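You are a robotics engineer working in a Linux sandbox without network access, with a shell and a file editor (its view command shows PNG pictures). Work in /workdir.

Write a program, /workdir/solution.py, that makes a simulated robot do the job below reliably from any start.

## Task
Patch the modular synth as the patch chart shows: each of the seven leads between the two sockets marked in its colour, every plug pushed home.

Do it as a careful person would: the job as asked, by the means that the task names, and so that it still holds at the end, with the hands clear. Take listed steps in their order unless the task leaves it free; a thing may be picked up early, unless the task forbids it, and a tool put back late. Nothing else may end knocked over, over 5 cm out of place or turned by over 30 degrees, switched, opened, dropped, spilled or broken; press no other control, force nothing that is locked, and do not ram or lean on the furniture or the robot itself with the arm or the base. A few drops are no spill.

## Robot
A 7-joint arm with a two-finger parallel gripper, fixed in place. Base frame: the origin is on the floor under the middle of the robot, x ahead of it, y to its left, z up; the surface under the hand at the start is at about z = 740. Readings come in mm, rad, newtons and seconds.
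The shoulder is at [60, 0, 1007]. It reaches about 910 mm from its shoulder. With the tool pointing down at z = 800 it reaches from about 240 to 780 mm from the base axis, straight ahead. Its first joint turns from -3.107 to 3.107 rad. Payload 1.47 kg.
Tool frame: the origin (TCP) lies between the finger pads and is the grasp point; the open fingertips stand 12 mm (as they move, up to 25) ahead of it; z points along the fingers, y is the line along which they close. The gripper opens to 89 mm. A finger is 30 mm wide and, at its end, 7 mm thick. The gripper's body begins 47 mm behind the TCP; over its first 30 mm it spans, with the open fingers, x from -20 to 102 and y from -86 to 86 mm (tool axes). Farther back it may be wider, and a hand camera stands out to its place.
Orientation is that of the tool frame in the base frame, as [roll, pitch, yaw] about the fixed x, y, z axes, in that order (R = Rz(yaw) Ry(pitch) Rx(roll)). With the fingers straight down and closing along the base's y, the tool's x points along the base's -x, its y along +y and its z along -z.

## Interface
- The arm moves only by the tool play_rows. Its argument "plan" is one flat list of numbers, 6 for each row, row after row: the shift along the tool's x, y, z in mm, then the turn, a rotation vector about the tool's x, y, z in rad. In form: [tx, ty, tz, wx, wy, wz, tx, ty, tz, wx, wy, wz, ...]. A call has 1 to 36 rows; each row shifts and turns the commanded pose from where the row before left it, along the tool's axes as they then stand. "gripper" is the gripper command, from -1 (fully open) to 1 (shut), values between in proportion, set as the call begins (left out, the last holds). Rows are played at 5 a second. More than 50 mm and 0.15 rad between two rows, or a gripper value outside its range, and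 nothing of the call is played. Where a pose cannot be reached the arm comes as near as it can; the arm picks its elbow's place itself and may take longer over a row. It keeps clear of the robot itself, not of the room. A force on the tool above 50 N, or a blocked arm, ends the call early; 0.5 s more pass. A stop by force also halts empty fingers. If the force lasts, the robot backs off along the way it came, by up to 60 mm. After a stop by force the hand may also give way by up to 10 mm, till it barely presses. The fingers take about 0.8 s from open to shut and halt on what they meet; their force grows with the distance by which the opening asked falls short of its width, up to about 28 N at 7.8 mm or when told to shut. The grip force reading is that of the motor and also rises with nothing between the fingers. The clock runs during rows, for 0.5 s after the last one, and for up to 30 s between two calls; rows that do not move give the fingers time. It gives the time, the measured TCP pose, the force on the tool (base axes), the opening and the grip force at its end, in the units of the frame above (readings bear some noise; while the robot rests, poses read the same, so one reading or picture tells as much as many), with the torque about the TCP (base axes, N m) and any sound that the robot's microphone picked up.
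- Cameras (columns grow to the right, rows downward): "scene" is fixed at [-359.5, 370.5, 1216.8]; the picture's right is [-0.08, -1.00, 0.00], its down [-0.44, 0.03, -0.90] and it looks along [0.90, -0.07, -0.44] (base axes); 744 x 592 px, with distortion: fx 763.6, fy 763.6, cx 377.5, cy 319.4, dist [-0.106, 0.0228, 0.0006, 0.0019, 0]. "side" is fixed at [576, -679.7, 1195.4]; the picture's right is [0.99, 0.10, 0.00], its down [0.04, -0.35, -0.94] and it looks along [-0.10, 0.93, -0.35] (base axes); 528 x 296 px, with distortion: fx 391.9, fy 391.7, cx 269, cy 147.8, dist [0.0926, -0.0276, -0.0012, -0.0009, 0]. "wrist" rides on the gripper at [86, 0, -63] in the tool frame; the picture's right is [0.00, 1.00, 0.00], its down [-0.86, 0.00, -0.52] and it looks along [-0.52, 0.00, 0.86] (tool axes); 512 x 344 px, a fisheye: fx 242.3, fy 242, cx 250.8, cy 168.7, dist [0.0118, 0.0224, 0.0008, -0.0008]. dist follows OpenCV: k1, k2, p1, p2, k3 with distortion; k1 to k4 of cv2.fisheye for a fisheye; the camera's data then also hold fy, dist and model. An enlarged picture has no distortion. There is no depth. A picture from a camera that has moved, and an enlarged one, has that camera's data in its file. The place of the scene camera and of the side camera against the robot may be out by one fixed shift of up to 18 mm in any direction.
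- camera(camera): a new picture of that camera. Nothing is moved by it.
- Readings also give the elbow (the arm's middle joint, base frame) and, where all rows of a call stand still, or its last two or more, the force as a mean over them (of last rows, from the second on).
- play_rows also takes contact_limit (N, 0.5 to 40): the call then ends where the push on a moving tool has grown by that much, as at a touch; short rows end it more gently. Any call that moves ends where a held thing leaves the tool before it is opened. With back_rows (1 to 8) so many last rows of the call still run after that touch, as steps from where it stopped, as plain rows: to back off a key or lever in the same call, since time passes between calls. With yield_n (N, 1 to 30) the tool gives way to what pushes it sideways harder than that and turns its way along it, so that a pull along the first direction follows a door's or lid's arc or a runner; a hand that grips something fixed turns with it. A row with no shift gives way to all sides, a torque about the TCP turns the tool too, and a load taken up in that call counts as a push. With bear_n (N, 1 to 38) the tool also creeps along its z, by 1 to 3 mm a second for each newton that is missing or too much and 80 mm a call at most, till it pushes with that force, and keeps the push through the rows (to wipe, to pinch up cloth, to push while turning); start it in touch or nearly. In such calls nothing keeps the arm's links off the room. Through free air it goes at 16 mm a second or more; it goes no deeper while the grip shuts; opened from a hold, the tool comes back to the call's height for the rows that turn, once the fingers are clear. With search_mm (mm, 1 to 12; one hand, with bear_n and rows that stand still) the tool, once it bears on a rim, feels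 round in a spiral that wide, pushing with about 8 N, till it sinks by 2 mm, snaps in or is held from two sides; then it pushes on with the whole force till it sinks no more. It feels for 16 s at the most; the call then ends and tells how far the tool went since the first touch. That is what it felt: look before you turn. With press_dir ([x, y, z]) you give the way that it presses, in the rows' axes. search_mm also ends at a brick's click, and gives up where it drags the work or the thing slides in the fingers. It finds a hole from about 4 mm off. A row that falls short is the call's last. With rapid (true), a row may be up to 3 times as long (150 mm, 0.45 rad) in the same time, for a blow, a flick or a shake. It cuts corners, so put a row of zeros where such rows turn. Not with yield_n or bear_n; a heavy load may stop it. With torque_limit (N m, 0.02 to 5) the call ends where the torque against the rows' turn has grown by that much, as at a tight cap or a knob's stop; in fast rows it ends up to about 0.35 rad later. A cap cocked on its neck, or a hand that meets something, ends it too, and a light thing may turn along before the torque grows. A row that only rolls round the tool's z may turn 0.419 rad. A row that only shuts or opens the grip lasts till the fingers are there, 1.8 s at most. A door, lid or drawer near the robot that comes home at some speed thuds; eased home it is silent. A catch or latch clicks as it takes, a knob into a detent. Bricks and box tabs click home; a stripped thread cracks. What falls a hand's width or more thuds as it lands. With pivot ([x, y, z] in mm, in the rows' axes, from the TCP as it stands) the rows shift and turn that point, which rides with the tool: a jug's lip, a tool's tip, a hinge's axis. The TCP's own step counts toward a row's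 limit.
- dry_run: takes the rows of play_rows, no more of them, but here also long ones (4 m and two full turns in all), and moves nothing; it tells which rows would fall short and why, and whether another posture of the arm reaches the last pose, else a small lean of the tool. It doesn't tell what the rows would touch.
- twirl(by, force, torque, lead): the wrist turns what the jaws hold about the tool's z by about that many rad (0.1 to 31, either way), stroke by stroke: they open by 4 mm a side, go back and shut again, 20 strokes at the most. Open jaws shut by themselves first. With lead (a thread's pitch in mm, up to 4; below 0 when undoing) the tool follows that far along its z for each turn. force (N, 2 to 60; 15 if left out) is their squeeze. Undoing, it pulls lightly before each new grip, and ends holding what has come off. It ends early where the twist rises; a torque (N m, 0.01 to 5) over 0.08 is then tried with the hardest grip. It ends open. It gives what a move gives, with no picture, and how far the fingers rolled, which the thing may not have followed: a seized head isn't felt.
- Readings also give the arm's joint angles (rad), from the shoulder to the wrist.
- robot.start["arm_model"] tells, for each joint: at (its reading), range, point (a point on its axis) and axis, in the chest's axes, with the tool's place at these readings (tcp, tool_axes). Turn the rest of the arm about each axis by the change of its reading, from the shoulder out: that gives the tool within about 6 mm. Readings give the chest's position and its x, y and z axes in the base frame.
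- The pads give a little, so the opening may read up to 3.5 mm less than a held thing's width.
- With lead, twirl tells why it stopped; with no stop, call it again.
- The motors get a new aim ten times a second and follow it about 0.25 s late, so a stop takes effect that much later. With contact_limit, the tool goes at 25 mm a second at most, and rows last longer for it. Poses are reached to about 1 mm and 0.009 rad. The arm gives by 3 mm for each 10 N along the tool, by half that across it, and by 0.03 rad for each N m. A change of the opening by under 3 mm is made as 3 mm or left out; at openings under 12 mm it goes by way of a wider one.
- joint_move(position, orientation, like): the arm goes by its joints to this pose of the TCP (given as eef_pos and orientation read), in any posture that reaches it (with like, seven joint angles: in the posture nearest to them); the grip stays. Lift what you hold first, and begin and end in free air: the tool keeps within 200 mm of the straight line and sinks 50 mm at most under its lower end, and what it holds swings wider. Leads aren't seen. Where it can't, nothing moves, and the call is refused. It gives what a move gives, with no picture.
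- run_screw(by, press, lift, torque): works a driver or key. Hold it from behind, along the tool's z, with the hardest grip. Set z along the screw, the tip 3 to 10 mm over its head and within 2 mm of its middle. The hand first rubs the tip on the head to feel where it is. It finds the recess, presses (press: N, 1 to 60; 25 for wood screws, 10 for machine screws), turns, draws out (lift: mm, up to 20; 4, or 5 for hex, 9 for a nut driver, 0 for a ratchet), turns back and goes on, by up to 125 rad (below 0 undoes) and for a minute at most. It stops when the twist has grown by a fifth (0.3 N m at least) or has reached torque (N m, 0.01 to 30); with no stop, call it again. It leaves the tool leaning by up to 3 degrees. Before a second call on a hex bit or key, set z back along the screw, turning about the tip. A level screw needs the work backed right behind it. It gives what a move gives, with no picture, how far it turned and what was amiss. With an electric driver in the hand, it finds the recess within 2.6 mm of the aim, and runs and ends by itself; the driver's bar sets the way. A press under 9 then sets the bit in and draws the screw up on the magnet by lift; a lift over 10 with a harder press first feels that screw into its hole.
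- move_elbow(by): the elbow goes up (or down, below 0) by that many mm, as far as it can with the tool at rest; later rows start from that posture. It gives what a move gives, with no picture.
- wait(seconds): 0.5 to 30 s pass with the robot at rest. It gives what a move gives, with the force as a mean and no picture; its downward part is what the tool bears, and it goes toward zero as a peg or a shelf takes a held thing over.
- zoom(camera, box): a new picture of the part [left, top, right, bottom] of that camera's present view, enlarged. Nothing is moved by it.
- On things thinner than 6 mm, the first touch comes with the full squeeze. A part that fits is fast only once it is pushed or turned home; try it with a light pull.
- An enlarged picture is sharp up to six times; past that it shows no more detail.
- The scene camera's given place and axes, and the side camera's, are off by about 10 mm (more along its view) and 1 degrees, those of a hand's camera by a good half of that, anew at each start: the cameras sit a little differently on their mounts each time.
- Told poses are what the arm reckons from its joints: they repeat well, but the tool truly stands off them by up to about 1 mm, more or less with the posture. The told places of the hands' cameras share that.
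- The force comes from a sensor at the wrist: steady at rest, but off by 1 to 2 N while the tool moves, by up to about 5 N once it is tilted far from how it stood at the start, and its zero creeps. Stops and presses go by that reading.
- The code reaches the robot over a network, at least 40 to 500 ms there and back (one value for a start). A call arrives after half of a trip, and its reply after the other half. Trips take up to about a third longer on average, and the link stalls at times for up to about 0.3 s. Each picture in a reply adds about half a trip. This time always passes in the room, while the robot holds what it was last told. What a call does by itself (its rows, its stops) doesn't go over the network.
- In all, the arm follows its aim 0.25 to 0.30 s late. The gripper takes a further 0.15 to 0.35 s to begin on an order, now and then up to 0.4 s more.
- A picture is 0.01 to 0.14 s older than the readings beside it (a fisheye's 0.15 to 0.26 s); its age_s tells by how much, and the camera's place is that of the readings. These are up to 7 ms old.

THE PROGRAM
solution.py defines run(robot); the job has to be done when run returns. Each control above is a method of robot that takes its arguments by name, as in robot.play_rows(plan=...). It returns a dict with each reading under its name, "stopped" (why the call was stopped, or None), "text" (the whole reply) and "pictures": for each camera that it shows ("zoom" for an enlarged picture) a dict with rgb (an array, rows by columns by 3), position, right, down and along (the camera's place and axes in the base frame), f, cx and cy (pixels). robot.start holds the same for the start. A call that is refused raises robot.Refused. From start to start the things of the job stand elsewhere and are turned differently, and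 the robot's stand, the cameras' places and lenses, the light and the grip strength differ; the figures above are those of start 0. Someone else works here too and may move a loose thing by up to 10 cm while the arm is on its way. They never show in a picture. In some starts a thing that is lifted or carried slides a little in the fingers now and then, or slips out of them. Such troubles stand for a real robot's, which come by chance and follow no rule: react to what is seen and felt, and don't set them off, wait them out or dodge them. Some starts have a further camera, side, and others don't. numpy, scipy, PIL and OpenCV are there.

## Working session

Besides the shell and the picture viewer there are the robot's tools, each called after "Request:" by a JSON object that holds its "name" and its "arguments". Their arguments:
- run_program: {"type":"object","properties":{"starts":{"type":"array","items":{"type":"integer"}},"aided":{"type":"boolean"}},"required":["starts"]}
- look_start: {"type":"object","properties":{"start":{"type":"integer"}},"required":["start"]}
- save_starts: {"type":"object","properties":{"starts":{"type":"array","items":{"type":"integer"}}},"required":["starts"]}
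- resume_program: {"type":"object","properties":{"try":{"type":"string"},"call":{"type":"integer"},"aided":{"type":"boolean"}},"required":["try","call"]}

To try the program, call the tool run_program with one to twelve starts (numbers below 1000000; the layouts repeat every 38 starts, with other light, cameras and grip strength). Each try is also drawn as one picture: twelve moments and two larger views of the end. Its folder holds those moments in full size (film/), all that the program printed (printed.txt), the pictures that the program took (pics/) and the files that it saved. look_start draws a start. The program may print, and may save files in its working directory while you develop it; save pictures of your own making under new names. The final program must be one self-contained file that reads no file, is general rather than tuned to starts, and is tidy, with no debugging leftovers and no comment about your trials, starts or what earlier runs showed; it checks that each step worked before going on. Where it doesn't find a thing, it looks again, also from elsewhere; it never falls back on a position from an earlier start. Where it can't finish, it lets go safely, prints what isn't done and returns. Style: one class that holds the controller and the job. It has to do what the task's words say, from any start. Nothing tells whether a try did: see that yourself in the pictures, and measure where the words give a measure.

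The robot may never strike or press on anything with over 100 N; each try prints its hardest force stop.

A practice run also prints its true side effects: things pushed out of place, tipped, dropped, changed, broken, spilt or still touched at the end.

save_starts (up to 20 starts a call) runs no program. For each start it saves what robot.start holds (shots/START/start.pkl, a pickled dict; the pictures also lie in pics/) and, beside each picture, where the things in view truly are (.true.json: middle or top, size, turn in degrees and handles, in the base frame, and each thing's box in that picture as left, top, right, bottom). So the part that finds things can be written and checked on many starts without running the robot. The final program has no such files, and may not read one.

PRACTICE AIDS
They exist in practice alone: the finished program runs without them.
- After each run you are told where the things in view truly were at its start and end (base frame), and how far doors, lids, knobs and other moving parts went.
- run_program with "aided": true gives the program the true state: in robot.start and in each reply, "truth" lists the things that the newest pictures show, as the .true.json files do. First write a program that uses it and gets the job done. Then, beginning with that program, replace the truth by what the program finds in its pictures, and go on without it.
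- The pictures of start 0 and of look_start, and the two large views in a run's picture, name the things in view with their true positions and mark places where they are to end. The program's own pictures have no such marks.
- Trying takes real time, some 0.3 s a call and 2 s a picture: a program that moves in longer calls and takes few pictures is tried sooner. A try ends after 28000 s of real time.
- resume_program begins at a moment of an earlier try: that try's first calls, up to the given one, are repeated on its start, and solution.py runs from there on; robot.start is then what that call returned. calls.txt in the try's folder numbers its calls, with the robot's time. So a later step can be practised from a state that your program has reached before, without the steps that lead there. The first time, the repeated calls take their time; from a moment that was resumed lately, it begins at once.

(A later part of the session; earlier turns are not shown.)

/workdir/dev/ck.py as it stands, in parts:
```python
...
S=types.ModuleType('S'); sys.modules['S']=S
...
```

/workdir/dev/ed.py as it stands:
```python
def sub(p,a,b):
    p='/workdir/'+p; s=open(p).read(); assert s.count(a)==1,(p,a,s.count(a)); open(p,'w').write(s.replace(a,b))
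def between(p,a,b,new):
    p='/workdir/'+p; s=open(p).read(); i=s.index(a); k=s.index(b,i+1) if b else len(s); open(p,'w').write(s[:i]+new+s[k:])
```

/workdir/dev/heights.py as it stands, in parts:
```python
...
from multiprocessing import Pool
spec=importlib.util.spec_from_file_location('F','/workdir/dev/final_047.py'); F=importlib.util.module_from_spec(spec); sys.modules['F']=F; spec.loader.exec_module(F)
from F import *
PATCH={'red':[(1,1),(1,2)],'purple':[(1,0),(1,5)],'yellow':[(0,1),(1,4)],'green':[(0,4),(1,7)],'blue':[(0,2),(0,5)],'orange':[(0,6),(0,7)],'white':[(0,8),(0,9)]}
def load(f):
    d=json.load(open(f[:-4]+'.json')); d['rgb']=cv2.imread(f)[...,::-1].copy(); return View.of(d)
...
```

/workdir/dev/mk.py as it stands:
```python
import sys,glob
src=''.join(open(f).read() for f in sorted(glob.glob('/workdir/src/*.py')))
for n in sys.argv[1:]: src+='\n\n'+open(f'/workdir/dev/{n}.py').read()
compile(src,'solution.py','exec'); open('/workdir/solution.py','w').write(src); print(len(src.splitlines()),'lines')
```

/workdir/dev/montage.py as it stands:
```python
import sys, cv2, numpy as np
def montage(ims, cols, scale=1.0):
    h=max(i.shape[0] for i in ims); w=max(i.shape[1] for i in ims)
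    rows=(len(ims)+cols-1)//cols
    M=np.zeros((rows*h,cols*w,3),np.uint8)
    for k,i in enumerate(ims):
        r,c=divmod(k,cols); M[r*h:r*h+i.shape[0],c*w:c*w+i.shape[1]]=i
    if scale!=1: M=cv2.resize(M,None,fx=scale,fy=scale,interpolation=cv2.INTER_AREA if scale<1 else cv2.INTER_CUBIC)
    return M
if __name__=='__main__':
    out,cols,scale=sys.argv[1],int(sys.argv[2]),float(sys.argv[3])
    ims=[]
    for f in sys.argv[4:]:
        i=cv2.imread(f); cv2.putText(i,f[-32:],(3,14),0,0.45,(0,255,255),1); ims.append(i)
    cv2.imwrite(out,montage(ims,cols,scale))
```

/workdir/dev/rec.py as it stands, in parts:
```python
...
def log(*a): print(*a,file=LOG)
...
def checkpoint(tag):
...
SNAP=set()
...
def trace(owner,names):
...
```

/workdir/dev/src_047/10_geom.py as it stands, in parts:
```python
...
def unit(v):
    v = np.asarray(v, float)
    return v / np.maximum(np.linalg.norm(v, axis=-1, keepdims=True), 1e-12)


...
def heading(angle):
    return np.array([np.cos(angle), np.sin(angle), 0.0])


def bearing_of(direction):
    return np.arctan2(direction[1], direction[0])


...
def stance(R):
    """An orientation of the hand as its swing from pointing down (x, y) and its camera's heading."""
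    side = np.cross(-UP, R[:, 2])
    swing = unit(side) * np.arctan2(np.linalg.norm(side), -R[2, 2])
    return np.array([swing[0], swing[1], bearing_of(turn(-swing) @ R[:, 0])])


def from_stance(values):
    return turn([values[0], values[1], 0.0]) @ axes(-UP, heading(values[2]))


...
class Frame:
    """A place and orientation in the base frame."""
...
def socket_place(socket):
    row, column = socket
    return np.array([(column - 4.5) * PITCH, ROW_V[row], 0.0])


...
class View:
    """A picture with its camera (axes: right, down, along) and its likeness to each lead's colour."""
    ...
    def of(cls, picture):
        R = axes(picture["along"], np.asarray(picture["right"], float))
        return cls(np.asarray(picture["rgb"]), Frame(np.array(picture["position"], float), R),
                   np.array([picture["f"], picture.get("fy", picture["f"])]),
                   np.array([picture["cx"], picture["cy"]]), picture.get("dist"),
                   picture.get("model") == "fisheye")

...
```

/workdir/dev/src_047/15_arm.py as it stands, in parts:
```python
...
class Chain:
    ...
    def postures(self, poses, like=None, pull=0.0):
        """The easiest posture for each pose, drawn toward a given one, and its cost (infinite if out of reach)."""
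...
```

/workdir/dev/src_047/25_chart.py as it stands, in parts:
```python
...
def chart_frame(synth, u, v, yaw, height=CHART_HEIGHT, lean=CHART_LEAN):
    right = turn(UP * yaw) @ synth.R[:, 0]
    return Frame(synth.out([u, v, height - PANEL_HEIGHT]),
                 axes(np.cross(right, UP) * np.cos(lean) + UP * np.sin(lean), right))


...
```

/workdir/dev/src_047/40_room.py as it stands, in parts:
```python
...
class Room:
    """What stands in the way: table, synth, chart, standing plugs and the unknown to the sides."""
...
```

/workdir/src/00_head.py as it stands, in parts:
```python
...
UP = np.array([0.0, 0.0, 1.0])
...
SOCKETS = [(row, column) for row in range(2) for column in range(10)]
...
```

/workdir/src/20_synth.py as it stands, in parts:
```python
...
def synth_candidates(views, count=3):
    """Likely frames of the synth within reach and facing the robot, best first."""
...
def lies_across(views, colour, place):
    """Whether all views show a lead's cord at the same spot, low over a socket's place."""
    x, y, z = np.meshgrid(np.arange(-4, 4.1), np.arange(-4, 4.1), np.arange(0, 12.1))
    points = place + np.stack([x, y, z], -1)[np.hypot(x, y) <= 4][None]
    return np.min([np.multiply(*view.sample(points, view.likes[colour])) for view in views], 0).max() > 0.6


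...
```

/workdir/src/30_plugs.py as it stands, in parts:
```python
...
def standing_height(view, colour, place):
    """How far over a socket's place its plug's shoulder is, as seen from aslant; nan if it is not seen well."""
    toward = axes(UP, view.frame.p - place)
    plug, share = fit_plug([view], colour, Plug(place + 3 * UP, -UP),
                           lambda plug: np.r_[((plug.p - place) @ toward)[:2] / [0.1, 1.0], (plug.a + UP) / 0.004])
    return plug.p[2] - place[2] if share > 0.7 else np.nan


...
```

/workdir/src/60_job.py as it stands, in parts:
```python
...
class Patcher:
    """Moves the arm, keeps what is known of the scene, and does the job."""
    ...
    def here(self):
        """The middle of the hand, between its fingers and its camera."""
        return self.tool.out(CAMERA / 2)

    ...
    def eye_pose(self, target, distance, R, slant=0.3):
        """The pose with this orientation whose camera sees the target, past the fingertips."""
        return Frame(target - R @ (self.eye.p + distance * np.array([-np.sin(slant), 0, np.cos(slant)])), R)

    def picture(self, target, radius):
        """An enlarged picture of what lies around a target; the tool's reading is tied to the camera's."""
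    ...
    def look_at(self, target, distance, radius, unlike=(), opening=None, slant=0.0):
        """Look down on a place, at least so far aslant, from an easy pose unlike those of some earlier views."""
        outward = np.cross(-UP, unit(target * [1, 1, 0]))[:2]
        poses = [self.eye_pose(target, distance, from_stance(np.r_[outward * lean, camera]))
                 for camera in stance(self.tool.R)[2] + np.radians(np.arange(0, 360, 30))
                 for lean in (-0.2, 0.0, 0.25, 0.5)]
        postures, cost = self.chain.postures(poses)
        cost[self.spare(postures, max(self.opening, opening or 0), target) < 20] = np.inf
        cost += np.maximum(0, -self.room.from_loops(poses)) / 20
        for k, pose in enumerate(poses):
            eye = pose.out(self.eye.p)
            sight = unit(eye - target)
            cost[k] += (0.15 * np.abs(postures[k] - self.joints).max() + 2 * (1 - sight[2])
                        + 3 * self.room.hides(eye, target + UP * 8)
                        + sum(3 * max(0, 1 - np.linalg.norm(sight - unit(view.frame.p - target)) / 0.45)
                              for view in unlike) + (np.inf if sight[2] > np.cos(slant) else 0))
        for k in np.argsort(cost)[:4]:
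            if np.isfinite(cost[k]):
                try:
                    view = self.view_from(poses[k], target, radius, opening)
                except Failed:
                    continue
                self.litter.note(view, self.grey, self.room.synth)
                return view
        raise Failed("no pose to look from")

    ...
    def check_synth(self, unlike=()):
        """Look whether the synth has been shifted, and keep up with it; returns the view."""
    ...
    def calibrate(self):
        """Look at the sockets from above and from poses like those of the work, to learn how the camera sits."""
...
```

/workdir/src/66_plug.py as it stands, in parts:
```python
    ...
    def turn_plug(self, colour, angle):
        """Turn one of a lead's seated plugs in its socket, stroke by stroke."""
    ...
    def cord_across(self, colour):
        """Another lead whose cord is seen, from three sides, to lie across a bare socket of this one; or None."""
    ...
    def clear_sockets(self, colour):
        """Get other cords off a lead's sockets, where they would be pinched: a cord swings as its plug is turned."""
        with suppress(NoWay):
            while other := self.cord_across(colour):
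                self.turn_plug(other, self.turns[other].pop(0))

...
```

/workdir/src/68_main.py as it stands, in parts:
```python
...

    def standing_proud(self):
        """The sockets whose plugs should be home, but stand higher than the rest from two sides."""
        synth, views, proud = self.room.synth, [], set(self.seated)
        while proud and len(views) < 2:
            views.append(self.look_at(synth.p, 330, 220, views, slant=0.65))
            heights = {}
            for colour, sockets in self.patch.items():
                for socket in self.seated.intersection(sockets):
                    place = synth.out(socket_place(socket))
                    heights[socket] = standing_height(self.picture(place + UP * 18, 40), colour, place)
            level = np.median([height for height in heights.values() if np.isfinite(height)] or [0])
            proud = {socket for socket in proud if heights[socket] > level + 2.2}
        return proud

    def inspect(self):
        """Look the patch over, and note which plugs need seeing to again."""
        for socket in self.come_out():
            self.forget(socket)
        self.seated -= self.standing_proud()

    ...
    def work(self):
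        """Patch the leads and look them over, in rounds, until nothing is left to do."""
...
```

```bash
cd /workdir && python3 - <<'E'
import sys
sys.path.insert(0,'/workdir/dev')
from ed import *
sub('src/60_job.py','''        outward = np.cross(-UP, unit(target * [1, 1, 0]))[:2]
        poses = [self.eye_pose(target, distance, from_stance(np.r_[outward * lean, camera]))
                 for camera in stance(self.tool.R)[2] + np.radians(np.arange(0, 360, 30))
                 for lean in (-0.2, 0.0, 0.25, 0.5)]
''','''        leans = product([0.45], np.radians(np.arange(0, 360, 30))) if slant else product((-0.2, 0, 0.25, 0.5), [0])
        swings = [lean * heading(bearing_of(np.cross(-UP, target)) + aside)[:2] for lean, aside in leans]
        cameras = stance(self.tool.R)[2] + np.radians(np.arange(0, 360, 30))
        poses = [self.eye_pose(target, distance, from_stance(np.r_[swing, camera]))
                 for camera, swing in product(cameras, swings)]
''')
E
cat > /tmp/slant.py <<'E'
import sys; sys.path.insert(0,'/workdir/dev')
from ck import *
import heights as H
from multiprocessing import Pool
def synth_of(s):
    if s<28:
        t=json.load(open(f'/workdir/shots/{s}/pics/000_scene.true.json'))
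        st=pickle.load(open(f'/workdir/shots/{s}/start.pkl','rb'))
        vs=[S.View.of(st['pictures'][n]) for n in ('scene','wrist')]
        return S.synth_candidates(vs,1)[0],st
    sy=H.calibrate(f'047_start{s}')[0]
    return S.Frame(sy.p,sy.R),pickle.load(open('/workdir/shots/0/start.pkl','rb'))
def one(s):
    sy,st=synth_of(s)
    r=types.SimpleNamespace(start=st)
    j=S.Patcher(r); j.room=S.Room(sy,S.chart_frame(sy,0,215,0),j.chain.points[0],tuple(x for p in H.PATCH.values() for x in p))
    j.litter.note=lambda *a:None
    out=[]
    def vf(pose,target,radius,opening=None):
        q,c=j.chain.postures([pose]); j.joints=q[0]; j.tool=pose
        e=pose.out(j.eye.p); l=sy.R.T@(e-target)
        out.append(f'c={c[0]:.1f} q={q[0].round(1)} az={np.degrees(np.arctan2(l[1],l[0])):.0f} sl={np.degrees(np.arccos(S.unit(l)[2])):.0f}')
        return types.SimpleNamespace(frame=S.Frame(e,pose.R))
    j.view_from=vf
    vs=[]
    try:
        j.look_at(sy.p,300,220); out.clear()
        for k in range(3): vs.append(j.look_at(sy.p,330,220,vs,slant=0.65))
    except S.Failed as e: out.append(str(e))
    return f'{s} r={np.hypot(*sy.p[:2]):.0f} '+' | '.join(out)
if __name__=='__main__':
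    pickle.dump({s:None for s in range(38)},open('/tmp/x.pkl','wb'))
    with Pool(4) as P: print('\n'.join(P.map(one,range(38))))
E
time python3 /tmp/slant.py; nproc
```

```text
0 r=542 c=0.0 q=[ 0.9  0.2 -0.   1.6 -0.4  1.5 -1.7] az=171 sl=41 | c=0.1 q=[ 0.8  0.7 -0.1  0.9 -0.3  1.9  0.2] az=103 sl=38 | c=0.0 q=[-0.   0.2  0.   1.7  0.4  1.4  0.5] az=-9 sl=41
1 r=671 c=0.0 q=[ 0.8 -0.   0.   2.1 -0.4  0.8 -1.1] az=-161 sl=38 | c=0.0 q=[ 0.7 -0.2 -0.2  2.3 -0.1  0.6 -2.5] az=-119 sl=42 | c=0.1 q=[ 0.9  0.9 -0.1  0.6 -0.3  1.8 -0.8] az=151 sl=42
2 r=489 c=0.0 q=[-0.8  0.   0.   1.9  0.4  1.5  1.7] az=-38 sl=40 | c=0.0 q=[-0.5  0.7  0.   0.9  0.1  2.   1.1] az=22 sl=40 | c=0.0 q=[-0.1  0.7 -0.   1.  -0.1  1.9  0.3] az=82 sl=40
3 r=520 c=0.0 q=[-0.8  0.1  0.   1.8  0.4  1.5  1.7] az=-36 sl=40 | c=0.0 q=[-0.7  0.5  0.1  1.2  0.3  1.8  0.9] az=7 sl=43 | c=0.0 q=[ 0.   0.5 -0.1  1.2 -0.3  1.7 -0. ] az=114 sl=40
4 r=547 c=0.0 q=[ 0.9  0.2 -0.1  1.6 -0.4  1.5 -1.7] az=174 sl=41 | c=0.1 q=[ 0.8  0.7 -0.1  0.9 -0.3  1.9  0.1] az=105 sl=39 | c=0.0 q=[-0.   0.2  0.1  1.7  0.4  1.4  0.5] az=-6 sl=41
5 r=479 c=0.0 q=[-0.9  0.   0.   1.9  0.4  1.5  1.7] az=-37 sl=40 | c=0.0 q=[-0.6  0.6  0.   1.   0.1  1.9  1. ] az=23 sl=40 | c=0.0 q=[-0.2  0.6 -0.   1.  -0.2  1.9  0.3] az=83 sl=40
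6 r=605 c=0.0 q=[ 1.   0.   0.   1.9 -0.5  1.2 -2.5] az=-141 sl=38 | c=0.0 q=[ 1.1  0.5 -0.1  1.3 -0.4  1.6 -1.6] az=176 sl=42 | c=0.0 q=[0.2 0.4 0.1 1.4 0.4 1.5 0.2] az=9 sl=38
7 r=588 c=0.0 q=[ 1.1  0.1 -0.   1.9 -0.5  1.2 -0.9] az=-176 sl=41 | c=0.0 q=[0.2 0.4 0.1 1.5 0.4 1.5 0.2] az=12 sl=38 | c=0.0 q=[ 0.3 -0.  -0.   2.   0.5  1.1  1.1] az=-30 sl=42
8 r=509 c=0.0 q=[-0.9 -0.3 -0.1  2.2  0.5  1.2  2. ] az=-69 sl=41 | c=0.0 q=[-0.8  0.5  0.1  1.3  0.3  1.8  1.3] az=-9 sl=41 | c=0.1 q=[-0.2  0.8 -0.1  0.7 -0.1  2.   0.2] az=81 sl=41
9 r=501 c=0.0 q=[-0.7  0.1  0.   1.9  0.4  1.5  1.9] az=-25 sl=39 | c=0.1 q=[-0.4  0.7  0.   0.9  0.1  2.   1.2] az=35 sl=39 | c=0.1 q=[ 0.   0.7 -0.   0.8 -0.1  2.   0.5] az=95 sl=39
10 r=602 c=0.0 q=[ 1.2  0.1 -0.   1.8 -0.5  1.2 -0.7] az=-171 sl=40 | c=0.0 q=[0.3 0.4 0.1 1.4 0.4 1.5 0.4] az=17 sl=39 | c=0.0 q=[0.4 0.  0.  2.  0.5 1.1 1.3] az=-25 sl=42
11 r=462 c=0.0 q=[-0.8 -0.4 -0.1  2.3  0.4  1.3  2.1] az=-70 sl=40 | c=0.0 q=[-0.8  0.3  0.   1.5  0.3  1.7  1.3] az=-10 sl=40 | c=0.0 q=[-0.2  0.5 -0.   1.2 -0.2  1.9  0.3] az=80 sl=40
12 r=417 c=0.0 q=[ 0.1 -0.2  0.   2.2 -0.4  1.5 -1.8] az=-175 sl=39 | c=0.0 q=[-0.3  0.4 -0.   1.3 -0.   1.8 -0.9] az=95 sl=39 | c=0.0 q=[-0.8  0.2  0.   1.7  0.3  1.7 -0.2] az=35 sl=39
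13 r=547 c=0.0 q=[ 1.2  0.3 -0.1  1.6 -0.4  1.5 -1.9] az=-164 sl=39 | c=0.0 q=[ 0.8 -0.6  0.   2.6 -0.1  0.7 -2.3] az=-113 sl=41 | c=0.0 q=[0.3 0.2 0.1 1.6 0.4 1.4 0.3] az=16 sl=39
14 r=439 c=0.0 q=[-1.  -0.1 -0.   2.   0.4  1.5  1.6] az=-30 sl=41 | c=0.0 q=[-0.7  0.4  0.   1.3  0.1  1.8  0.9] az=30 sl=41 | c=0.0 q=[-0.2  0.4 -0.   1.3 -0.2  1.8  0.3] az=90 sl=41
15 r=534 c=0.0 q=[ 1.2  0.2 -0.   1.6 -0.4  1.5 -2. ] az=-167 sl=38 | c=0.0 q=[ 0.9 -0.5  0.1  2.5 -0.4  0.9 -2.5] az=-119 sl=42 | c=0.0 q=[ 1.   0.7 -0.1  1.  -0.2  1.9 -1.1] az=151 sl=42
16 r=530 c=0.0 q=[ 1.2  0.2 -0.   1.6 -0.4  1.5 -1.9] az=-162 sl=39 | c=0.1 q=[ 0.8 -0.7  0.   2.7 -0.1  0.7 -2.3] az=-110 sl=41 | c=0.0 q=[ 1.1  0.7 -0.1  1.  -0.2  1.9 -1.1] az=156 sl=42
17 r=586 c=0.0 q=[ 0.9 -0.   0.   2.  -0.5  1.2 -2. ] az=-160 sl=41 | c=0.0 q=[ 1.   0.4 -0.1  1.4 -0.4  1.5 -1.1] az=158 sl=43 | c=0.0 q=[0.1 0.3 0.1 1.5 0.4 1.5 0.6] az=-10 sl=41
18 r=522 c=0.0 q=[ 1.2  0.2 -0.   1.7 -0.4  1.5 -1.9] az=-164 sl=39 | c=0.1 q=[ 0.8 -0.7  0.   2.7 -0.1  0.8 -2.3] az=-112 sl=40 | c=0.0 q=[ 1.1  0.6 -0.1  1.  -0.2  1.8 -1.1] az=154 sl=42
19 r=581 c=0.0 q=[ 1.1  0.4 -0.1  1.4 -0.4  1.5 -2.1] az=-171 sl=38 | c=0.0 q=[ 0.7 -0.5  0.   2.6 -0.1  0.7 -2.4] az=-119 sl=41 | c=0.0 q=[0.2 0.3 0.1 1.5 0.4 1.5 0.2] az=9 sl=38
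20 r=540 c=0.0 q=[-0.8  0.2  0.   1.7  0.4  1.5  1.8] az=-37 sl=40 | c=0.1 q=[-0.1 -0.7 -0.2  2.7 -0.2  0.8  2.4] az=-89 sl=40 | c=0.0 q=[-0.7  0.6  0.1  1.1  0.3  1.8  1. ] az=5 sl=43
21 r=496 c=0.0 q=[ 0.4  0.  -0.   1.9 -0.4  1.5 -1.6] az=-169 sl=41 | c=0.0 q=[ 0.3  0.4 -0.1  1.4 -0.3  1.7 -0.8] az=148 sl=43 | c=0.1 q=[-0.3  0.7  0.   0.9  0.1  2.  -0.2] az=71 sl=41
22 r=574 c=0.0 q=[ 1.  -0.1 -0.   2.  -0.5  1.2 -2.5] az=-140 sl=37 | c=0.0 q=[ 1.   0.4 -0.1  1.5 -0.4  1.5 -1.6] az=178 sl=42 | c=0.0 q=[0.1 0.3 0.1 1.5 0.4 1.5 0.1] az=10 sl=37
23 r=504 c=0.0 q=[ 0.3  0.  -0.   1.9 -0.4  1.4 -1.7] az=-170 sl=40 | c=0.0 q=[ 0.2  0.4 -0.1  1.4 -0.3  1.7 -0.9] az=147 sl=43 | c=0.1 q=[-0.4  0.8  0.   0.7  0.1  2.  -0.3] az=70 sl=40
24 r=506 c=0.0 q=[ 0.4  0.1 -0.   1.9 -0.4  1.5 -1.6] az=-169 sl=41 | c=0.1 q=[-0.1 -0.9  0.   2.8 -0.   0.8 -2.1] az=-117 sl=38 | c=0.0 q=[ 0.3  0.4 -0.1  1.3 -0.3  1.7 -0.8] az=148 sl=43
25 r=611 c=0.0 q=[ 0.9  0.1 -0.   1.9 -0.5  1.2 -2.1] az=-158 sl=41 | c=0.0 q=[ 0.9  0.5 -0.1  1.3 -0.4  1.6 -1.2] az=160 sl=43 | c=0.0 q=[0.  0.4 0.1 1.4 0.4 1.5 0.6] az=-8 sl=41
26 r=525 c=0.0 q=[ 1.   0.2 -0.   1.7 -0.4  1.5 -1.6] az=170 sl=41 | c=0.2 q=[ 1.1 -0.8 -0.7  2.6 -0.4  0.9 -2.5] az=-108 sl=38 | c=0.0 q=[ 0.9  0.6 -0.1  1.1 -0.3  1.8  0.3] az=102 sl=38
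27 r=570 c=0.0 q=[ 1.2  0.4 -0.1  1.5 -0.4  1.5 -2. ] az=-162 sl=39 | c=0.0 q=[ 0.8 -0.6  0.   2.6 -0.1  0.7 -2.3] az=-110 sl=41 | c=0.0 q=[0.3 0.3 0.1 1.5 0.4 1.5 0.3] az=18 sl=39
28 r=493 c=0.0 q=[-0.5  0.  -0.   1.9 -0.4  1.4 -1.9] az=-164 sl=39 | c=0.0 q=[-0.5  0.4 -0.1  1.4 -0.3  1.7 -1.1] az=154 sl=42 | c=0.0 q=[-1.4  0.2  0.   1.7  0.4  1.5  0.1] az=16 sl=39
29 r=614 c=0.0 q=[ 0.9  0.1 -0.   1.9 -0.5  1.2 -2. ] az=-158 sl=41 | c=0.0 q=[ 1.   0.5 -0.1  1.2 -0.4  1.6 -1.2] az=159 sl=43 | c=0.0 q=[0.1 0.5 0.1 1.3 0.4 1.5 0.6] az=-8 sl=41
30 r=514 c=0.0 q=[ 0.2  0.1 -0.   1.8 -0.4  1.4 -1.8] az=180 sl=40 | c=0.1 q=[-0.1  0.8 -0.1  0.7 -0.1  2.  -1.2] az=120 sl=40 | c=0.0 q=[-0.7  0.5  0.1  1.2  0.3  1.8 -0.1] az=30 sl=40
31 r=576 c=0.0 q=[ 1.1  0.4 -0.1  1.5 -0.4  1.5 -2. ] az=-169 sl=38 | c=0.0 q=[ 0.7 -0.5  0.   2.6 -0.1  0.7 -2.4] az=-117 sl=41 | c=0.0 q=[0.2 0.3 0.1 1.5 0.4 1.5 0.2] az=11 sl=38
32 r=680 c=0.0 q=[ 0.8 -0.   0.   2.  -0.4  0.8 -1.1] az=-160 sl=37 | c=0.0 q=[ 0.7 -0.2 -0.1  2.3 -0.1  0.6 -2.5] az=-118 sl=42 | c=0.1 q=[0.1 0.8 0.1 0.8 0.3 1.7 0.8] az=-2 sl=41
33 r=555 c=0.0 q=[ 1.1  0.3 -0.1  1.5 -0.4  1.5 -2. ] az=-170 sl=38 | c=0.0 q=[ 0.7 -0.6  0.   2.6 -0.1  0.7 -2.4] az=-118 sl=41 | c=0.0 q=[0.2 0.3 0.1 1.6 0.4 1.4 0.2] az=10 sl=38
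34 r=603 c=0.0 q=[ 1.1  0.4 -0.1  1.3 -0.4  1.6 -2.1] az=-165 sl=38 | c=0.0 q=[ 0.6 -0.4  0.   2.5 -0.1  0.6 -2.4] az=-113 sl=41 | c=0.0 q=[0.2 0.4 0.1 1.4 0.4 1.5 0.2] az=15 sl=38
35 r=441 c=0.0 q=[ 0.4 -0.1  0.   2.1 -0.4  1.5 -1.6] az=-172 sl=41 | c=0.0 q=[-0.1  0.5  0.   1.2  0.   1.9 -0.6] az=98 sl=41 | c=0.0 q=[ 0.3  0.2 -0.   1.7 -0.3  1.6 -0.7] az=145 sl=43
36 r=477 c=0.0 q=[ 0.2 -0.   0.   2.  -0.4  1.4 -1.8] az=-177 sl=40 | c=0.1 q=[-0.2  0.7 -0.   0.9 -0.   2.  -0.8] az=93 sl=40 | c=0.0 q=[-0.6  0.4  0.   1.4  0.3  1.7 -0.1] az=33 sl=40
37 r=606 c=0.0 q=[ 0.9  0.  -0.   1.9 -0.5  1.2 -2. ] az=-154 sl=41 | c=0.0 q=[ 1.   0.5 -0.1  1.3 -0.4  1.6 -1.2] az=163 sl=43 | c=0.0 q=[0.1 0.4 0.1 1.4 0.4 1.5 0.6] az=-4 sl=41
2
real	1m20.755s
user	2m26.242s
sys	0m8.750s
```

```bash
cd /workdir && python3 - <<'E'
import sys
sys.path.insert(0,'/workdir/dev')
from ed import *
between('src/68_main.py','    def standing_proud(self):','    def inspect(self):','''    def heights_of_plugs(self):
        """How much higher than most each seated plug stands, for those that are seen well from here."""
        heights = {}
        for colour, sockets in self.patch.items():
            for socket in self.seated.intersection(sockets):
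                place = self.room.synth.out(socket_place(socket))
                height = standing_height(self.picture(place + UP * 18, 40), colour, place)
                if height is not None:
                    heights[socket] = height
        return {socket: height - np.median(list(heights.values())) for socket, height in heights.items()}

    def standing_proud(self):
        """The sockets whose plugs should be home, but stand too high from whichever side they are seen."""
        views, seen, home = [], set(), set()
        while self.seated - home and len(views) < 3:
            views.append(self.look_at(self.room.synth.p, 330, 220, views, slant=0.65))
            heights = self.heights_of_plugs()
            seen |= set(heights)
            home |= {socket for socket in heights if heights[socket] < 2.2}
        return seen - home

''')
sub('src/30_plugs.py','as seen from aslant; nan if it is not seen well."""','as seen from aslant; None if it is not seen well."""')
sub('src/30_plugs.py','if share > 0.7 else np.nan','if share > 0.7 else None')
E
sed -n '/def come_out/,/def undone/p' src/68_main.py; cat dev/ed.py; grep -c REFUSED runs/050_start31/log.txt runs/050_start35/log.txt runs/045_start*/log.txt; grep -n "^CK" runs/050_start31/log.txt runs/050_start35/log.txt runs/045_start48/log.txt; grep -n REFUSED runs/045_start48/log.txt | head -3
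```

```text
    def come_out(self):
        """The sockets that should hold a plug, but are plainly bare from two sides."""
        views, out = [], set(self.room.plugs)
        while out and len(views) < 2:
            views.append(self.check_synth(views))
            out &= plainly_bare(views[-1], self.room.synth, self.patch)
        return out

    def heights_of_plugs(self):
        """How much higher than most each seated plug stands, for those that are seen well from here."""
        heights = {}
        for colour, sockets in self.patch.items():
            for socket in self.seated.intersection(sockets):
                place = self.room.synth.out(socket_place(socket))
                height = standing_height(self.picture(place + UP * 18, 40), colour, place)
                if height is not None:
                    heights[socket] = height
        return {socket: height - np.median(list(heights.values())) for socket, height in heights.items()}

    def standing_proud(self):
        """The sockets whose plugs should be home, but stand too high from whichever side they are seen."""
        views, seen, home = [], set(), set()
        while self.seated - home and len(views) < 3:
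            views.append(self.look_at(self.room.synth.p, 330, 220, views, slant=0.65))
            heights = self.heights_of_plugs()
            seen |= set(heights)
            home |= {socket for socket in heights if heights[socket] < 2.2}
        return seen - home

    def inspect(self):
        """Look the patch over, and note which plugs need seeing to again."""
        for socket in self.come_out():
            self.forget(socket)
        self.seated -= self.standing_proud()

    def undone(self):
def sub(p,a,b):
    p='/workdir/'+p; s=open(p).read(); assert s.count(a)==1,(p,a,s.count(a)); open(p,'w').write(s.replace(a,b))
def between(p,a,b,new):
    p='/workdir/'+p; s=open(p).read(); i=s.index(a); k=s.index(b,i+1) if b else len(s); open(p,'w').write(s[:i]+new+s[k:])
runs/050_start31/log.txt:6
runs/050_start35/log.txt:80
runs/045_start23/log.txt:3
runs/045_start38/log.txt:3
runs/045_start39/log.txt:0
runs/045_start41/log.txt:1
runs/045_start42/log.txt:4
runs/045_start44/log.txt:5
runs/045_start46/log.txt:3
runs/045_start47/log.txt:3
runs/045_start48/log.txt:4
runs/045_start50/log.txt:65
runs/045_start52/log.txt:17
runs/045_start59/log.txt:2
runs/050_start31/log.txt:52:CK 34 prepared
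runs/050_start31/log.txt:258:CK 136 red
runs/050_start31/log.txt:487:CK 256 purple
runs/050_start31/log.txt:766:CK 399 yellow
runs/050_start31/log.txt:988:CK 512 green
runs/050_start31/log.txt:1277:CK 651 blue
runs/050_start31/log.txt:1502:CK 767 orange
runs/050_start31/log.txt:1729:CK 884 white
runs/050_start35/log.txt:52:CK 34 prepared
runs/050_start35/log.txt:269:CK 143 red
runs/050_start35/log.txt:492:CK 255 purple
runs/050_start35/log.txt:737:CK 375 yellow
runs/050_start35/log.txt:976:CK 490 green
runs/050_start35/log.txt:1310:CK 659 blue
runs/050_start35/log.txt:1578:CK 795 orange
runs/050_start35/log.txt:1809:CK 912 white
runs/045_start48/log.txt:52:CK 34 prepared
runs/045_start48/log.txt:258:CK 139 red
runs/045_start48/log.txt:468:CK 247 purple
runs/045_start48/log.txt:685:CK 359 yellow
runs/045_start48/log.txt:892:CK 464 green
runs/045_start48/log.txt:1102:CK 571 blue
runs/045_start48/log.txt:1317:CK 683 orange
runs/045_start48/log.txt:1527:CK 786 white
1053:   [542] joint_move REFUSED it found no way there; nothing [ 1.6  0.5 -0.4  2.8  0.4 -1.3  0.3]
1174:   [602] joint_move REFUSED it found no way there; nothing [ 0.2  0.1 -0.   2.6 -1.1 -0.5 -0.1]
1388:   [712] joint_move REFUSED it found no way there; nothing [ 0.2  0.1 -0.   2.6 -1.  -0.4 -0.1]
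```

```bash
cd /workdir && cat > dev/e17.py <<'E'
trace(Patcher,['heights_of_plugs'])
def run(robot):
    j=here(robot,'045_start48',464,464,10)
    SNAP.update('tug let_go draw_out turn_plug'.split())
    try:
        for step in range(7):
            j.turn_plug('green',2.0 if step<2 else 1.0)
            views=[]
            for _ in range(3): views.append(j.check_synth(views))
            hit=[s for s in SOCKETS if s not in j.room.plugs and lies_across(views,'green',j.room.synth.out(socket_place(s)))]
            log('HIT',step,hit); print('hit',step,hit); checkpoint(f'twist{step}')
            if set(hit)&{(0,2),(0,5),(0,6),(0,7),(0,8),(0,9)}: break
        j.work()
    except Exception as e: print(repr(e)); log(traceback.format_exc())
E
python3 dev/mk.py rec e6 e17
```

```text
2362 lines
```

Request:
{"name": "resume_program", "arguments": {"try": "045_start48", "call": 464}}

```text
start 48: the program ran to its end; ended at 1434 s after 563 calls; force stops 0; side effects: none; picture: runs/051_start48/film.png
truly, at the start (base frame, mm): red patch lead middle [210.0, 701.0, 744.0]; red patch plug middle [220.0, 606.0, 745.0], turned -160.0 degrees; red patch plug middle [246.0, 609.0, 745.0], turned -168.0 degrees; yellow patch lead middle [505.0, 98.0, 742.0]; yellow patch plug middle [440.0, 174.0, 745.0], turned -150.0 degrees; yellow patch plug middle [479.0, 194.0, 745.0], turned -149.0 degrees; purple patch lead middle [732.0, 222.0, 742.0]; purple patch plug middle [640.0, 261.0, 745.0], turned -123.0 degrees; purple patch plug middle [666.0, 297.0, 745.0], turned -123.0 degrees; blue patch lead middle [114.0, 393.0, 742.0]; blue patch plug middle [195.0, 336.0, 745.0], turned -109.0 degrees; blue patch plug middle [212.0, 376.0, 745.0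], turned -111.0 degrees; green patch lead middle [259.0, 730.0, 744.0]; green patch plug middle [323.0, 653.0, 745.0], turned -127.0 degrees; green patch plug middle [348.0, 688.0, 745.0], turned -140.0 degrees; orange patch lead middle [643.0, 104.0, 742.0]
truly, at the end (base frame, mm): red patch lead middle [410.0, 533.0, 884.0]; red patch plug middle [379.0, 510.0, 803.0], turned -171.0 degrees; red patch plug middle [404.0, 485.0, 803.0], turned -114.0 degrees; yellow patch lead middle [424.0, 488.0, 883.0]; yellow patch plug middle [453.0, 436.0, 803.0], turned 48.0 degrees; yellow patch plug middle [351.0, 482.0, 803.0], turned 21.0 degrees; purple patch lead middle [432.0, 491.0, 884.0]; purple patch plug middle [478.0, 411.0, 803.0], turned 77.0 degrees; purple patch plug middle [354.0, 535.0, 803.0], turned 6.0 degrees; blue patch lead middle [430.0, 441.0, 891.0]; blue patch plug middle [376.0, 458.0, 803.0], turned -177.0 degrees; blue patch plug middle [451.0, 384.0, 803.0], turned -106.0 degrees; green patch lead middle [502.0, 404.0, 832.0]; green patch plug middle [426.0, 408.0, 803.0], turned -162.0 degrees; green patch plug middle [528.0, 362.0, 803.0], turned -25.0 degrees; orange patch lead middle [515.0, 380.0, 880.0]
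hit 0 []
hit 1 []
hit 2 []
hit 3 [(1, 6)]
hit 4 [(1, 6)]
hit 5 []
hit 6 []
blue [1, 1] 1078; orange [1, 1] 1251; white [1, 1] 1402; All seven leads are patched.
```

```bash
cd /workdir && ls runs/051_start48 | head -50 && grep -nE "HIT|cord_across|turn_plug|swing_range|standing_|heights_of|Failed|^CK" runs/051_start48/log.txt | cut -c1-200
```

```text
calls.txt
ck
ck_490.pkl
ck_515.pkl
ck_536.pkl
ck_557.pkl
ck_578.pkl
ck_599.pkl
ck_620.pkl
ck_736.pkl
ck_855.pkl
ck_965.pkl
d_0479_turn_plug.jpg
d_0504_turn_plug.jpg
d_0525_turn_plug.jpg
d_0546_turn_plug.jpg
d_0567_turn_plug.jpg
d_0588_turn_plug.jpg
d_0609_turn_plug.jpg
film
film.png
log.txt
pics
printed.txt
solution.py
2:> turn_plug green 2.00
3:> swing_range [1,7]
4:< swing_range [-0.5 -0.4 -0.3 -0.2 -0.1 -0.   0.1  0.2  0.3  0.4  0.5]
5:> swing_range [0,4]
6:< swing_range [-0.7 -0.6 -0.5 -0.4 -0.3 -0.2 -0.1 -0.   0.1  0.2  0.3]
41:HIT 0 []
42:CK 490 twist0
43:> turn_plug green 2.00
44:> swing_range [1,7]
45:< swing_range [-0.5 -0.4 -0.3 -0.2 -0.1 -0.   0.1  0.2  0.3  0.4  0.5]
46:> swing_range [0,4]
47:< swing_range [-0.7 -0.6 -0.5 -0.4 -0.3 -0.2 -0.1 -0.   0.1  0.2  0.3]
82:HIT 1 []
83:CK 515 twist1
84:> turn_plug green 1.00
85:> swing_range [1,7]
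86:< swing_range [-0.5 -0.4 -0.3 -0.2 -0.1 -0.   0.1  0.2  0.3  0.4  0.5]
87:> swing_range [0,4]
88:< swing_range [-0.7 -0.6 -0.5 -0.4 -0.3 -0.2 -0.1 -0.   0.1  0.2  0.3]
119:HIT 2 []
120:CK 536 twist2
121:> turn_plug green 1.00
122:> swing_range [1,7]
123:< swing_range [-0.5 -0.4 -0.3 -0.2 -0.1 -0.   0.1  0.2  0.3  0.4  0.5]
124:> swing_range [0,4]
125:< swing_range [-0.7 -0.6 -0.5 -0.4 -0.3 -0.2 -0.1 -0.   0.1  0.2  0.3]
156:HIT 3 [(1, 6)]
157:CK 557 twist3
158:> turn_plug green 1.00
159:> swing_range [1,7]
160:< swing_range [-0.5 -0.4 -0.3 -0.2 -0.1 -0.   0.1  0.2  0.3  0.4  0.5]
161:> swing_range [0,4]
162:< swing_range [-0.7 -0.6 -0.5 -0.4 -0.3 -0.2 -0.1 -0.   0.1  0.2  0.3]
193:HIT 4 [(1, 6)]
194:CK 578 twist4
195:> turn_plug green 1.00
196:> swing_range [1,7]
197:< swing_range [-0.5 -0.4 -0.3 -0.2 -0.1 -0.   0.1  0.2  0.3  0.4  0.5]
198:> swing_range [0,4]
199:< swing_range [-0.7 -0.6 -0.5 -0.4 -0.3 -0.2 -0.1 -0.   0.1  0.2  0.3]
230:HIT 5 []
231:CK 599 twist5
232:> turn_plug green 1.00
233:> swing_range [1,7]
234:< swing_range [-0.5 -0.4 -0.3 -0.2 -0.1 -0.   0.1  0.2  0.3  0.4  0.5]
235:> swing_range [0,4]
236:< swing_range [-0.7 -0.6 -0.5 -0.4 -0.3 -0.2 -0.1 -0.   0.1  0.2  0.3]
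267:HIT 6 []
268:CK 620 twist6
270:> cord_across blue
394:> cord_across blue
496:CK 736 blue
498:> cord_across orange
626:> cord_across orange
728:CK 855 orange
730:> cord_across white
850:> cord_across white
952:CK 965 white
961:> standing_proud
965:> heights_of_plugs
968:< standing_height 1.79
971:< standing_height 0.59
974:< standing_height 0.80
977:< standing_height 0.23
980:< standing_height 0.52
983:< standing_height 0.59
986:< standing_height 1.60
995:< standing_height 2.12
1000:< standing_height 1.26
1003:< heights_of_plugs [(0, 1), (1, 4), (0, 2), (0, 5), (1, 7), (0, 4), (0, 7), (1, 0), (1, 1)]
1007:> heights_of_plugs
1010:< standing_height 0.45
1013:< standing_height 0.52
1016:< standing_height 0.09
1019:< standing_height 0.31
1024:< standing_height 0.81
1027:< standing_height 0.48
1030:< standing_height 0.42
1033:< standing_height 0.45
1036:< standing_height 0.43
1039:< standing_height -0.21
1042:< standing_height 0.03
1047:< heights_of_plugs [(0, 1), (1, 4), (0, 2), (0, 5), (0, 4), (0, 7), (0, 6), (0, 8), (0, 9), (1, 0), (1, 5)]
1051:> heights_of_plugs
1062:< standing_height -0.21
1069:< standing_height -0.48
1074:< standing_height -0.40
1079:< standing_height -0.89
1084:< standing_height -0.66
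1085:< heights_of_plugs [(1, 7), (0, 6), (0, 9), (1, 5), (1, 2)]
1086:< standing_proud set()
```

View /workdir/runs/051_start48/film.png

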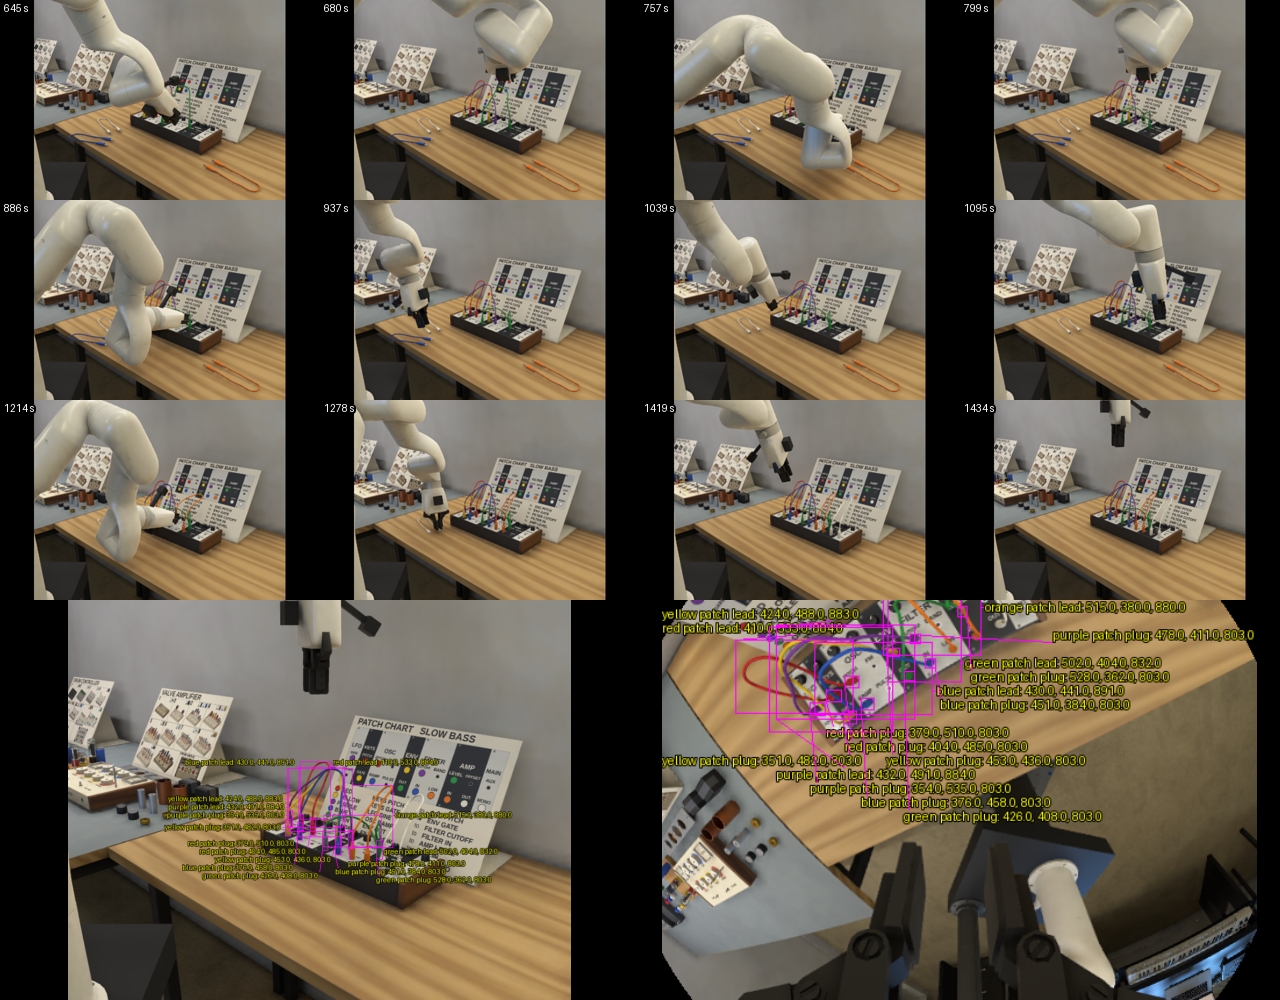

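```bash
cd /workdir && grep -n REFUSED runs/051_start48/log.txt | cut -c1-100 | head -3; python3 dev/montage.py /tmp/m114.png 4 0.6 runs/051_start48/d_0*_turn_plug.jpg runs/051_start48/pics/$(grep -A3 "HIT 3" -B8 runs/051_start48/log.txt | grep -oE "\[[0-9]+\] zoom" | head -1 | tr -dc 0-9)_zoom.png; cat > dev/e18.py <<'E'
def run(robot):
    j=here(robot,'051_start48',557,557,10)
    SNAP.update('turn_plug'.split())
    try:
        j.patch['blue']=[(0,2),(1,6)]
        j.clear_sockets('blue')
        print('turns left',j.turns['green'], 'across', j.cord_across('blue'), 'proud', j.standing_proud())
    except Exception as e: print(repr(e)); log(traceback.format_exc())
E
python3 dev/mk.py rec e6 e18
```

```text
579:   [773] joint_move REFUSED it found no way there; nothing moved [ 0.2  0.1 -0.   2.6 -1.1 -0.5 
806:   [888] joint_move REFUSED it found no way there; nothing moved [ 0.1  0.1 -0.   2.6 -1.  -0.4 
907:   [940] joint_move REFUSED it found no way there; nothing moved [-0.   0.5  0.4  2.8 -0.4 -1.2 
2356 lines[ WARN:0@0.028] global loadsave.cpp:275 findDecoder imread_('runs/051_start48/pics/554_zoom.png'): can't open/read file: check file path/integrity
Traceback (most recent call last):
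  File "/workdir/dev/montage.py", line 15, in <module>
    cv2.imwrite(out,montage(ims,cols,scale))
                    ~~~~~~~^^^^^^^^^^^^^^^^
  File "/workdir/dev/montage.py", line 3, in montage
    h=max(i.shape[0] for i in ims); w=max(i.shape[1] for i in ims)
  File "/workdir/dev/montage.py", line 3, in <genexpr>
    h=max(i.shape[0] for i in ims); w=max(i.shape[1] for i in ims)
          ^^^^^^^
AttributeError: 'NoneType' object has no attribute 'shape'
```

View /tmp/m114.png

```text
The path /tmp/m114.png does not exist. Please provide a valid path.
```

```bash
cd /workdir && ls runs/051_start48/pics | head -8; head -3 runs/051_start48/calls.txt | cut -c1-160; tail -2 runs/051_start48/calls.txt | cut -c1-160; python3 dev/montage.py /tmp/m114.png 4 0.55 runs/051_start48/d_0*_turn_plug.jpg
```

```text
1003_zoom.json
1003_zoom.png
1012_zoom.json
1012_zoom.png
1014_zoom.json
1014_zoom.png
1015_zoom.json
1015_zoom.png
1 7.9 s joint_move
2 8.7 s play_rows
3 8.8 s zoom
1023 1434.2 s play_rows
1024 1434.3 s zoom
```

View /tmp/m114.png

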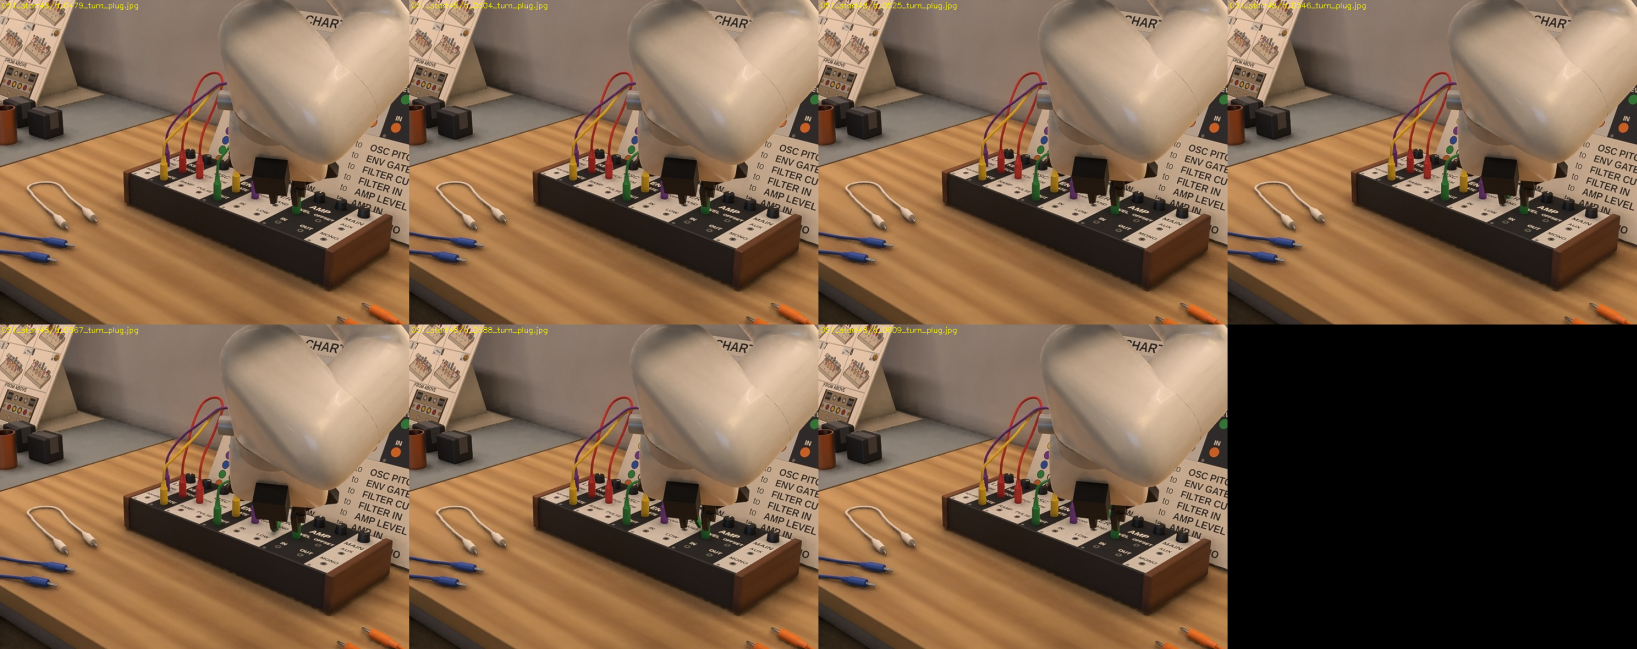

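Request:
{"name": "resume_program", "arguments": {"try": "051_start48", "call": 557}}

```text
start 48: the program ran to its end; ended at 878 s after 50 calls; force stops 0; side effects: none; picture: runs/052_start48/film.png
truly, at the start (base frame, mm): red patch lead middle [210.0, 701.0, 744.0]; red patch plug middle [220.0, 606.0, 745.0], turned -160.0 degrees; red patch plug middle [246.0, 609.0, 745.0], turned -168.0 degrees; yellow patch lead middle [505.0, 98.0, 742.0]; yellow patch plug middle [440.0, 174.0, 745.0], turned -150.0 degrees; yellow patch plug middle [479.0, 194.0, 745.0], turned -149.0 degrees; purple patch lead middle [732.0, 222.0, 742.0]; purple patch plug middle [640.0, 261.0, 745.0], turned -123.0 degrees; purple patch plug middle [666.0, 297.0, 745.0], turned -123.0 degrees; blue patch lead middle [114.0, 393.0, 742.0]; blue patch plug middle [195.0, 336.0, 745.0], turned -109.0 degrees; blue patch plug middle [212.0, 376.0, 745.0], turned -111.0 degrees; green patch lead middle [259.0, 730.0, 744.0]; green patch plug middle [323.0, 653.0, 745.0], turned -127.0 degrees; green patch plug middle [348.0, 688.0, 745.0], turned -140.0 degrees; orange patch lead middle [643.0, 104.0, 742.0]
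truly, at the end (base frame, mm): red patch lead middle [409.0, 533.0, 884.0]; red patch plug middle [379.0, 510.0, 803.0], turned -175.0 degrees; red patch plug middle [404.0, 485.0, 803.0], turned -111.0 degrees; yellow patch lead middle [425.0, 488.0, 883.0]; yellow patch plug middle [453.0, 436.0, 803.0], turned 47.0 degrees; yellow patch plug middle [351.0, 482.0, 803.0], turned 18.0 degrees; purple patch lead middle [432.0, 491.0, 884.0]; purple patch plug middle [478.0, 411.0, 803.0], turned 76.0 degrees; purple patch plug middle [354.0, 535.0, 803.0], turned 5.0 degrees; blue patch lead middle [114.0, 393.0, 742.0]; blue patch plug middle [195.0, 336.0, 745.0], turned -109.0 degrees; blue patch plug middle [212.0, 376.0, 745.0], turned -111.0 degrees; green patch lead middle [498.0, 401.0, 836.0]; green patch plug middle [426.0, 408.0, 803.0], turned -163.0 degrees; green patch plug middle [527.0, 362.0, 803.0], turned -64.0 degrees; orange patch lead middle [643.0, 104.0, 742.0]
turns left [-3.6, 5.4, -7.2] across None proud set()
```

```bash
cd /workdir && python3 dev/mk.py && awk 'length>120' solution.py | wc -l; python3 -m pyflakes solution.py 2>&1 | head; grep -nE "open\(|pickle|imwrite|imread|log\(|truth|TODO|start [0-9]" solution.py | head; grep -n "print(" solution.py; cp solution.py dev/final_053.py; rm -rf dev/src_053; cp -r src dev/src_053; ls runs | sed 's/.*_start//' | sort -n | uniq | tr '\n' ' '; df -h /workdir | tail -1
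python3 - <<'E'
import ast,re
s=open('/workdir/solution.py').read(); t=ast.parse(s)
names=[n.name for n in ast.walk(t) if isinstance(n,(ast.FunctionDef,ast.ClassDef))]
for n in t.body:
    if isinstance(n,ast.Assign):
        names+=[x.id for tg in n.targets for x in ast.walk(tg) if isinstance(x,ast.Name)]
print('unused',[n for n in names if len(re.findall(r'\b'+n+r'\b',s))<2])
E
```

```text
2226 lines
0
python3.13: No module named pyflakes
561:    grey = cv2.GaussianBlur(np.log(view.rgb.astype(np.float32).mean(-1) + 20), (0, 0), 1.2)
654:    return np.stack([rgb[..., 0] / total, rgb[..., 2] / total, 0.09 * np.log(total)], -1)
2157:                print(f"{colour} lead: {trouble}")
2217:                print(trouble)
2222:        print("Not done: " + ", ".join(self.undone()) if self.undone() else "All seven leads are patched.")
0 1 2 3 4 5 6 7 8 9 10 11 12 13 14 15 16 17 18 19 20 21 22 23 24 25 26 27 28 29 30 31 32 33 34 35 36 37 38 39 41 42 44 46 47 48 50 52 59 60 /dev/vda        252G  7.6G   74G  10% /
unused []
```

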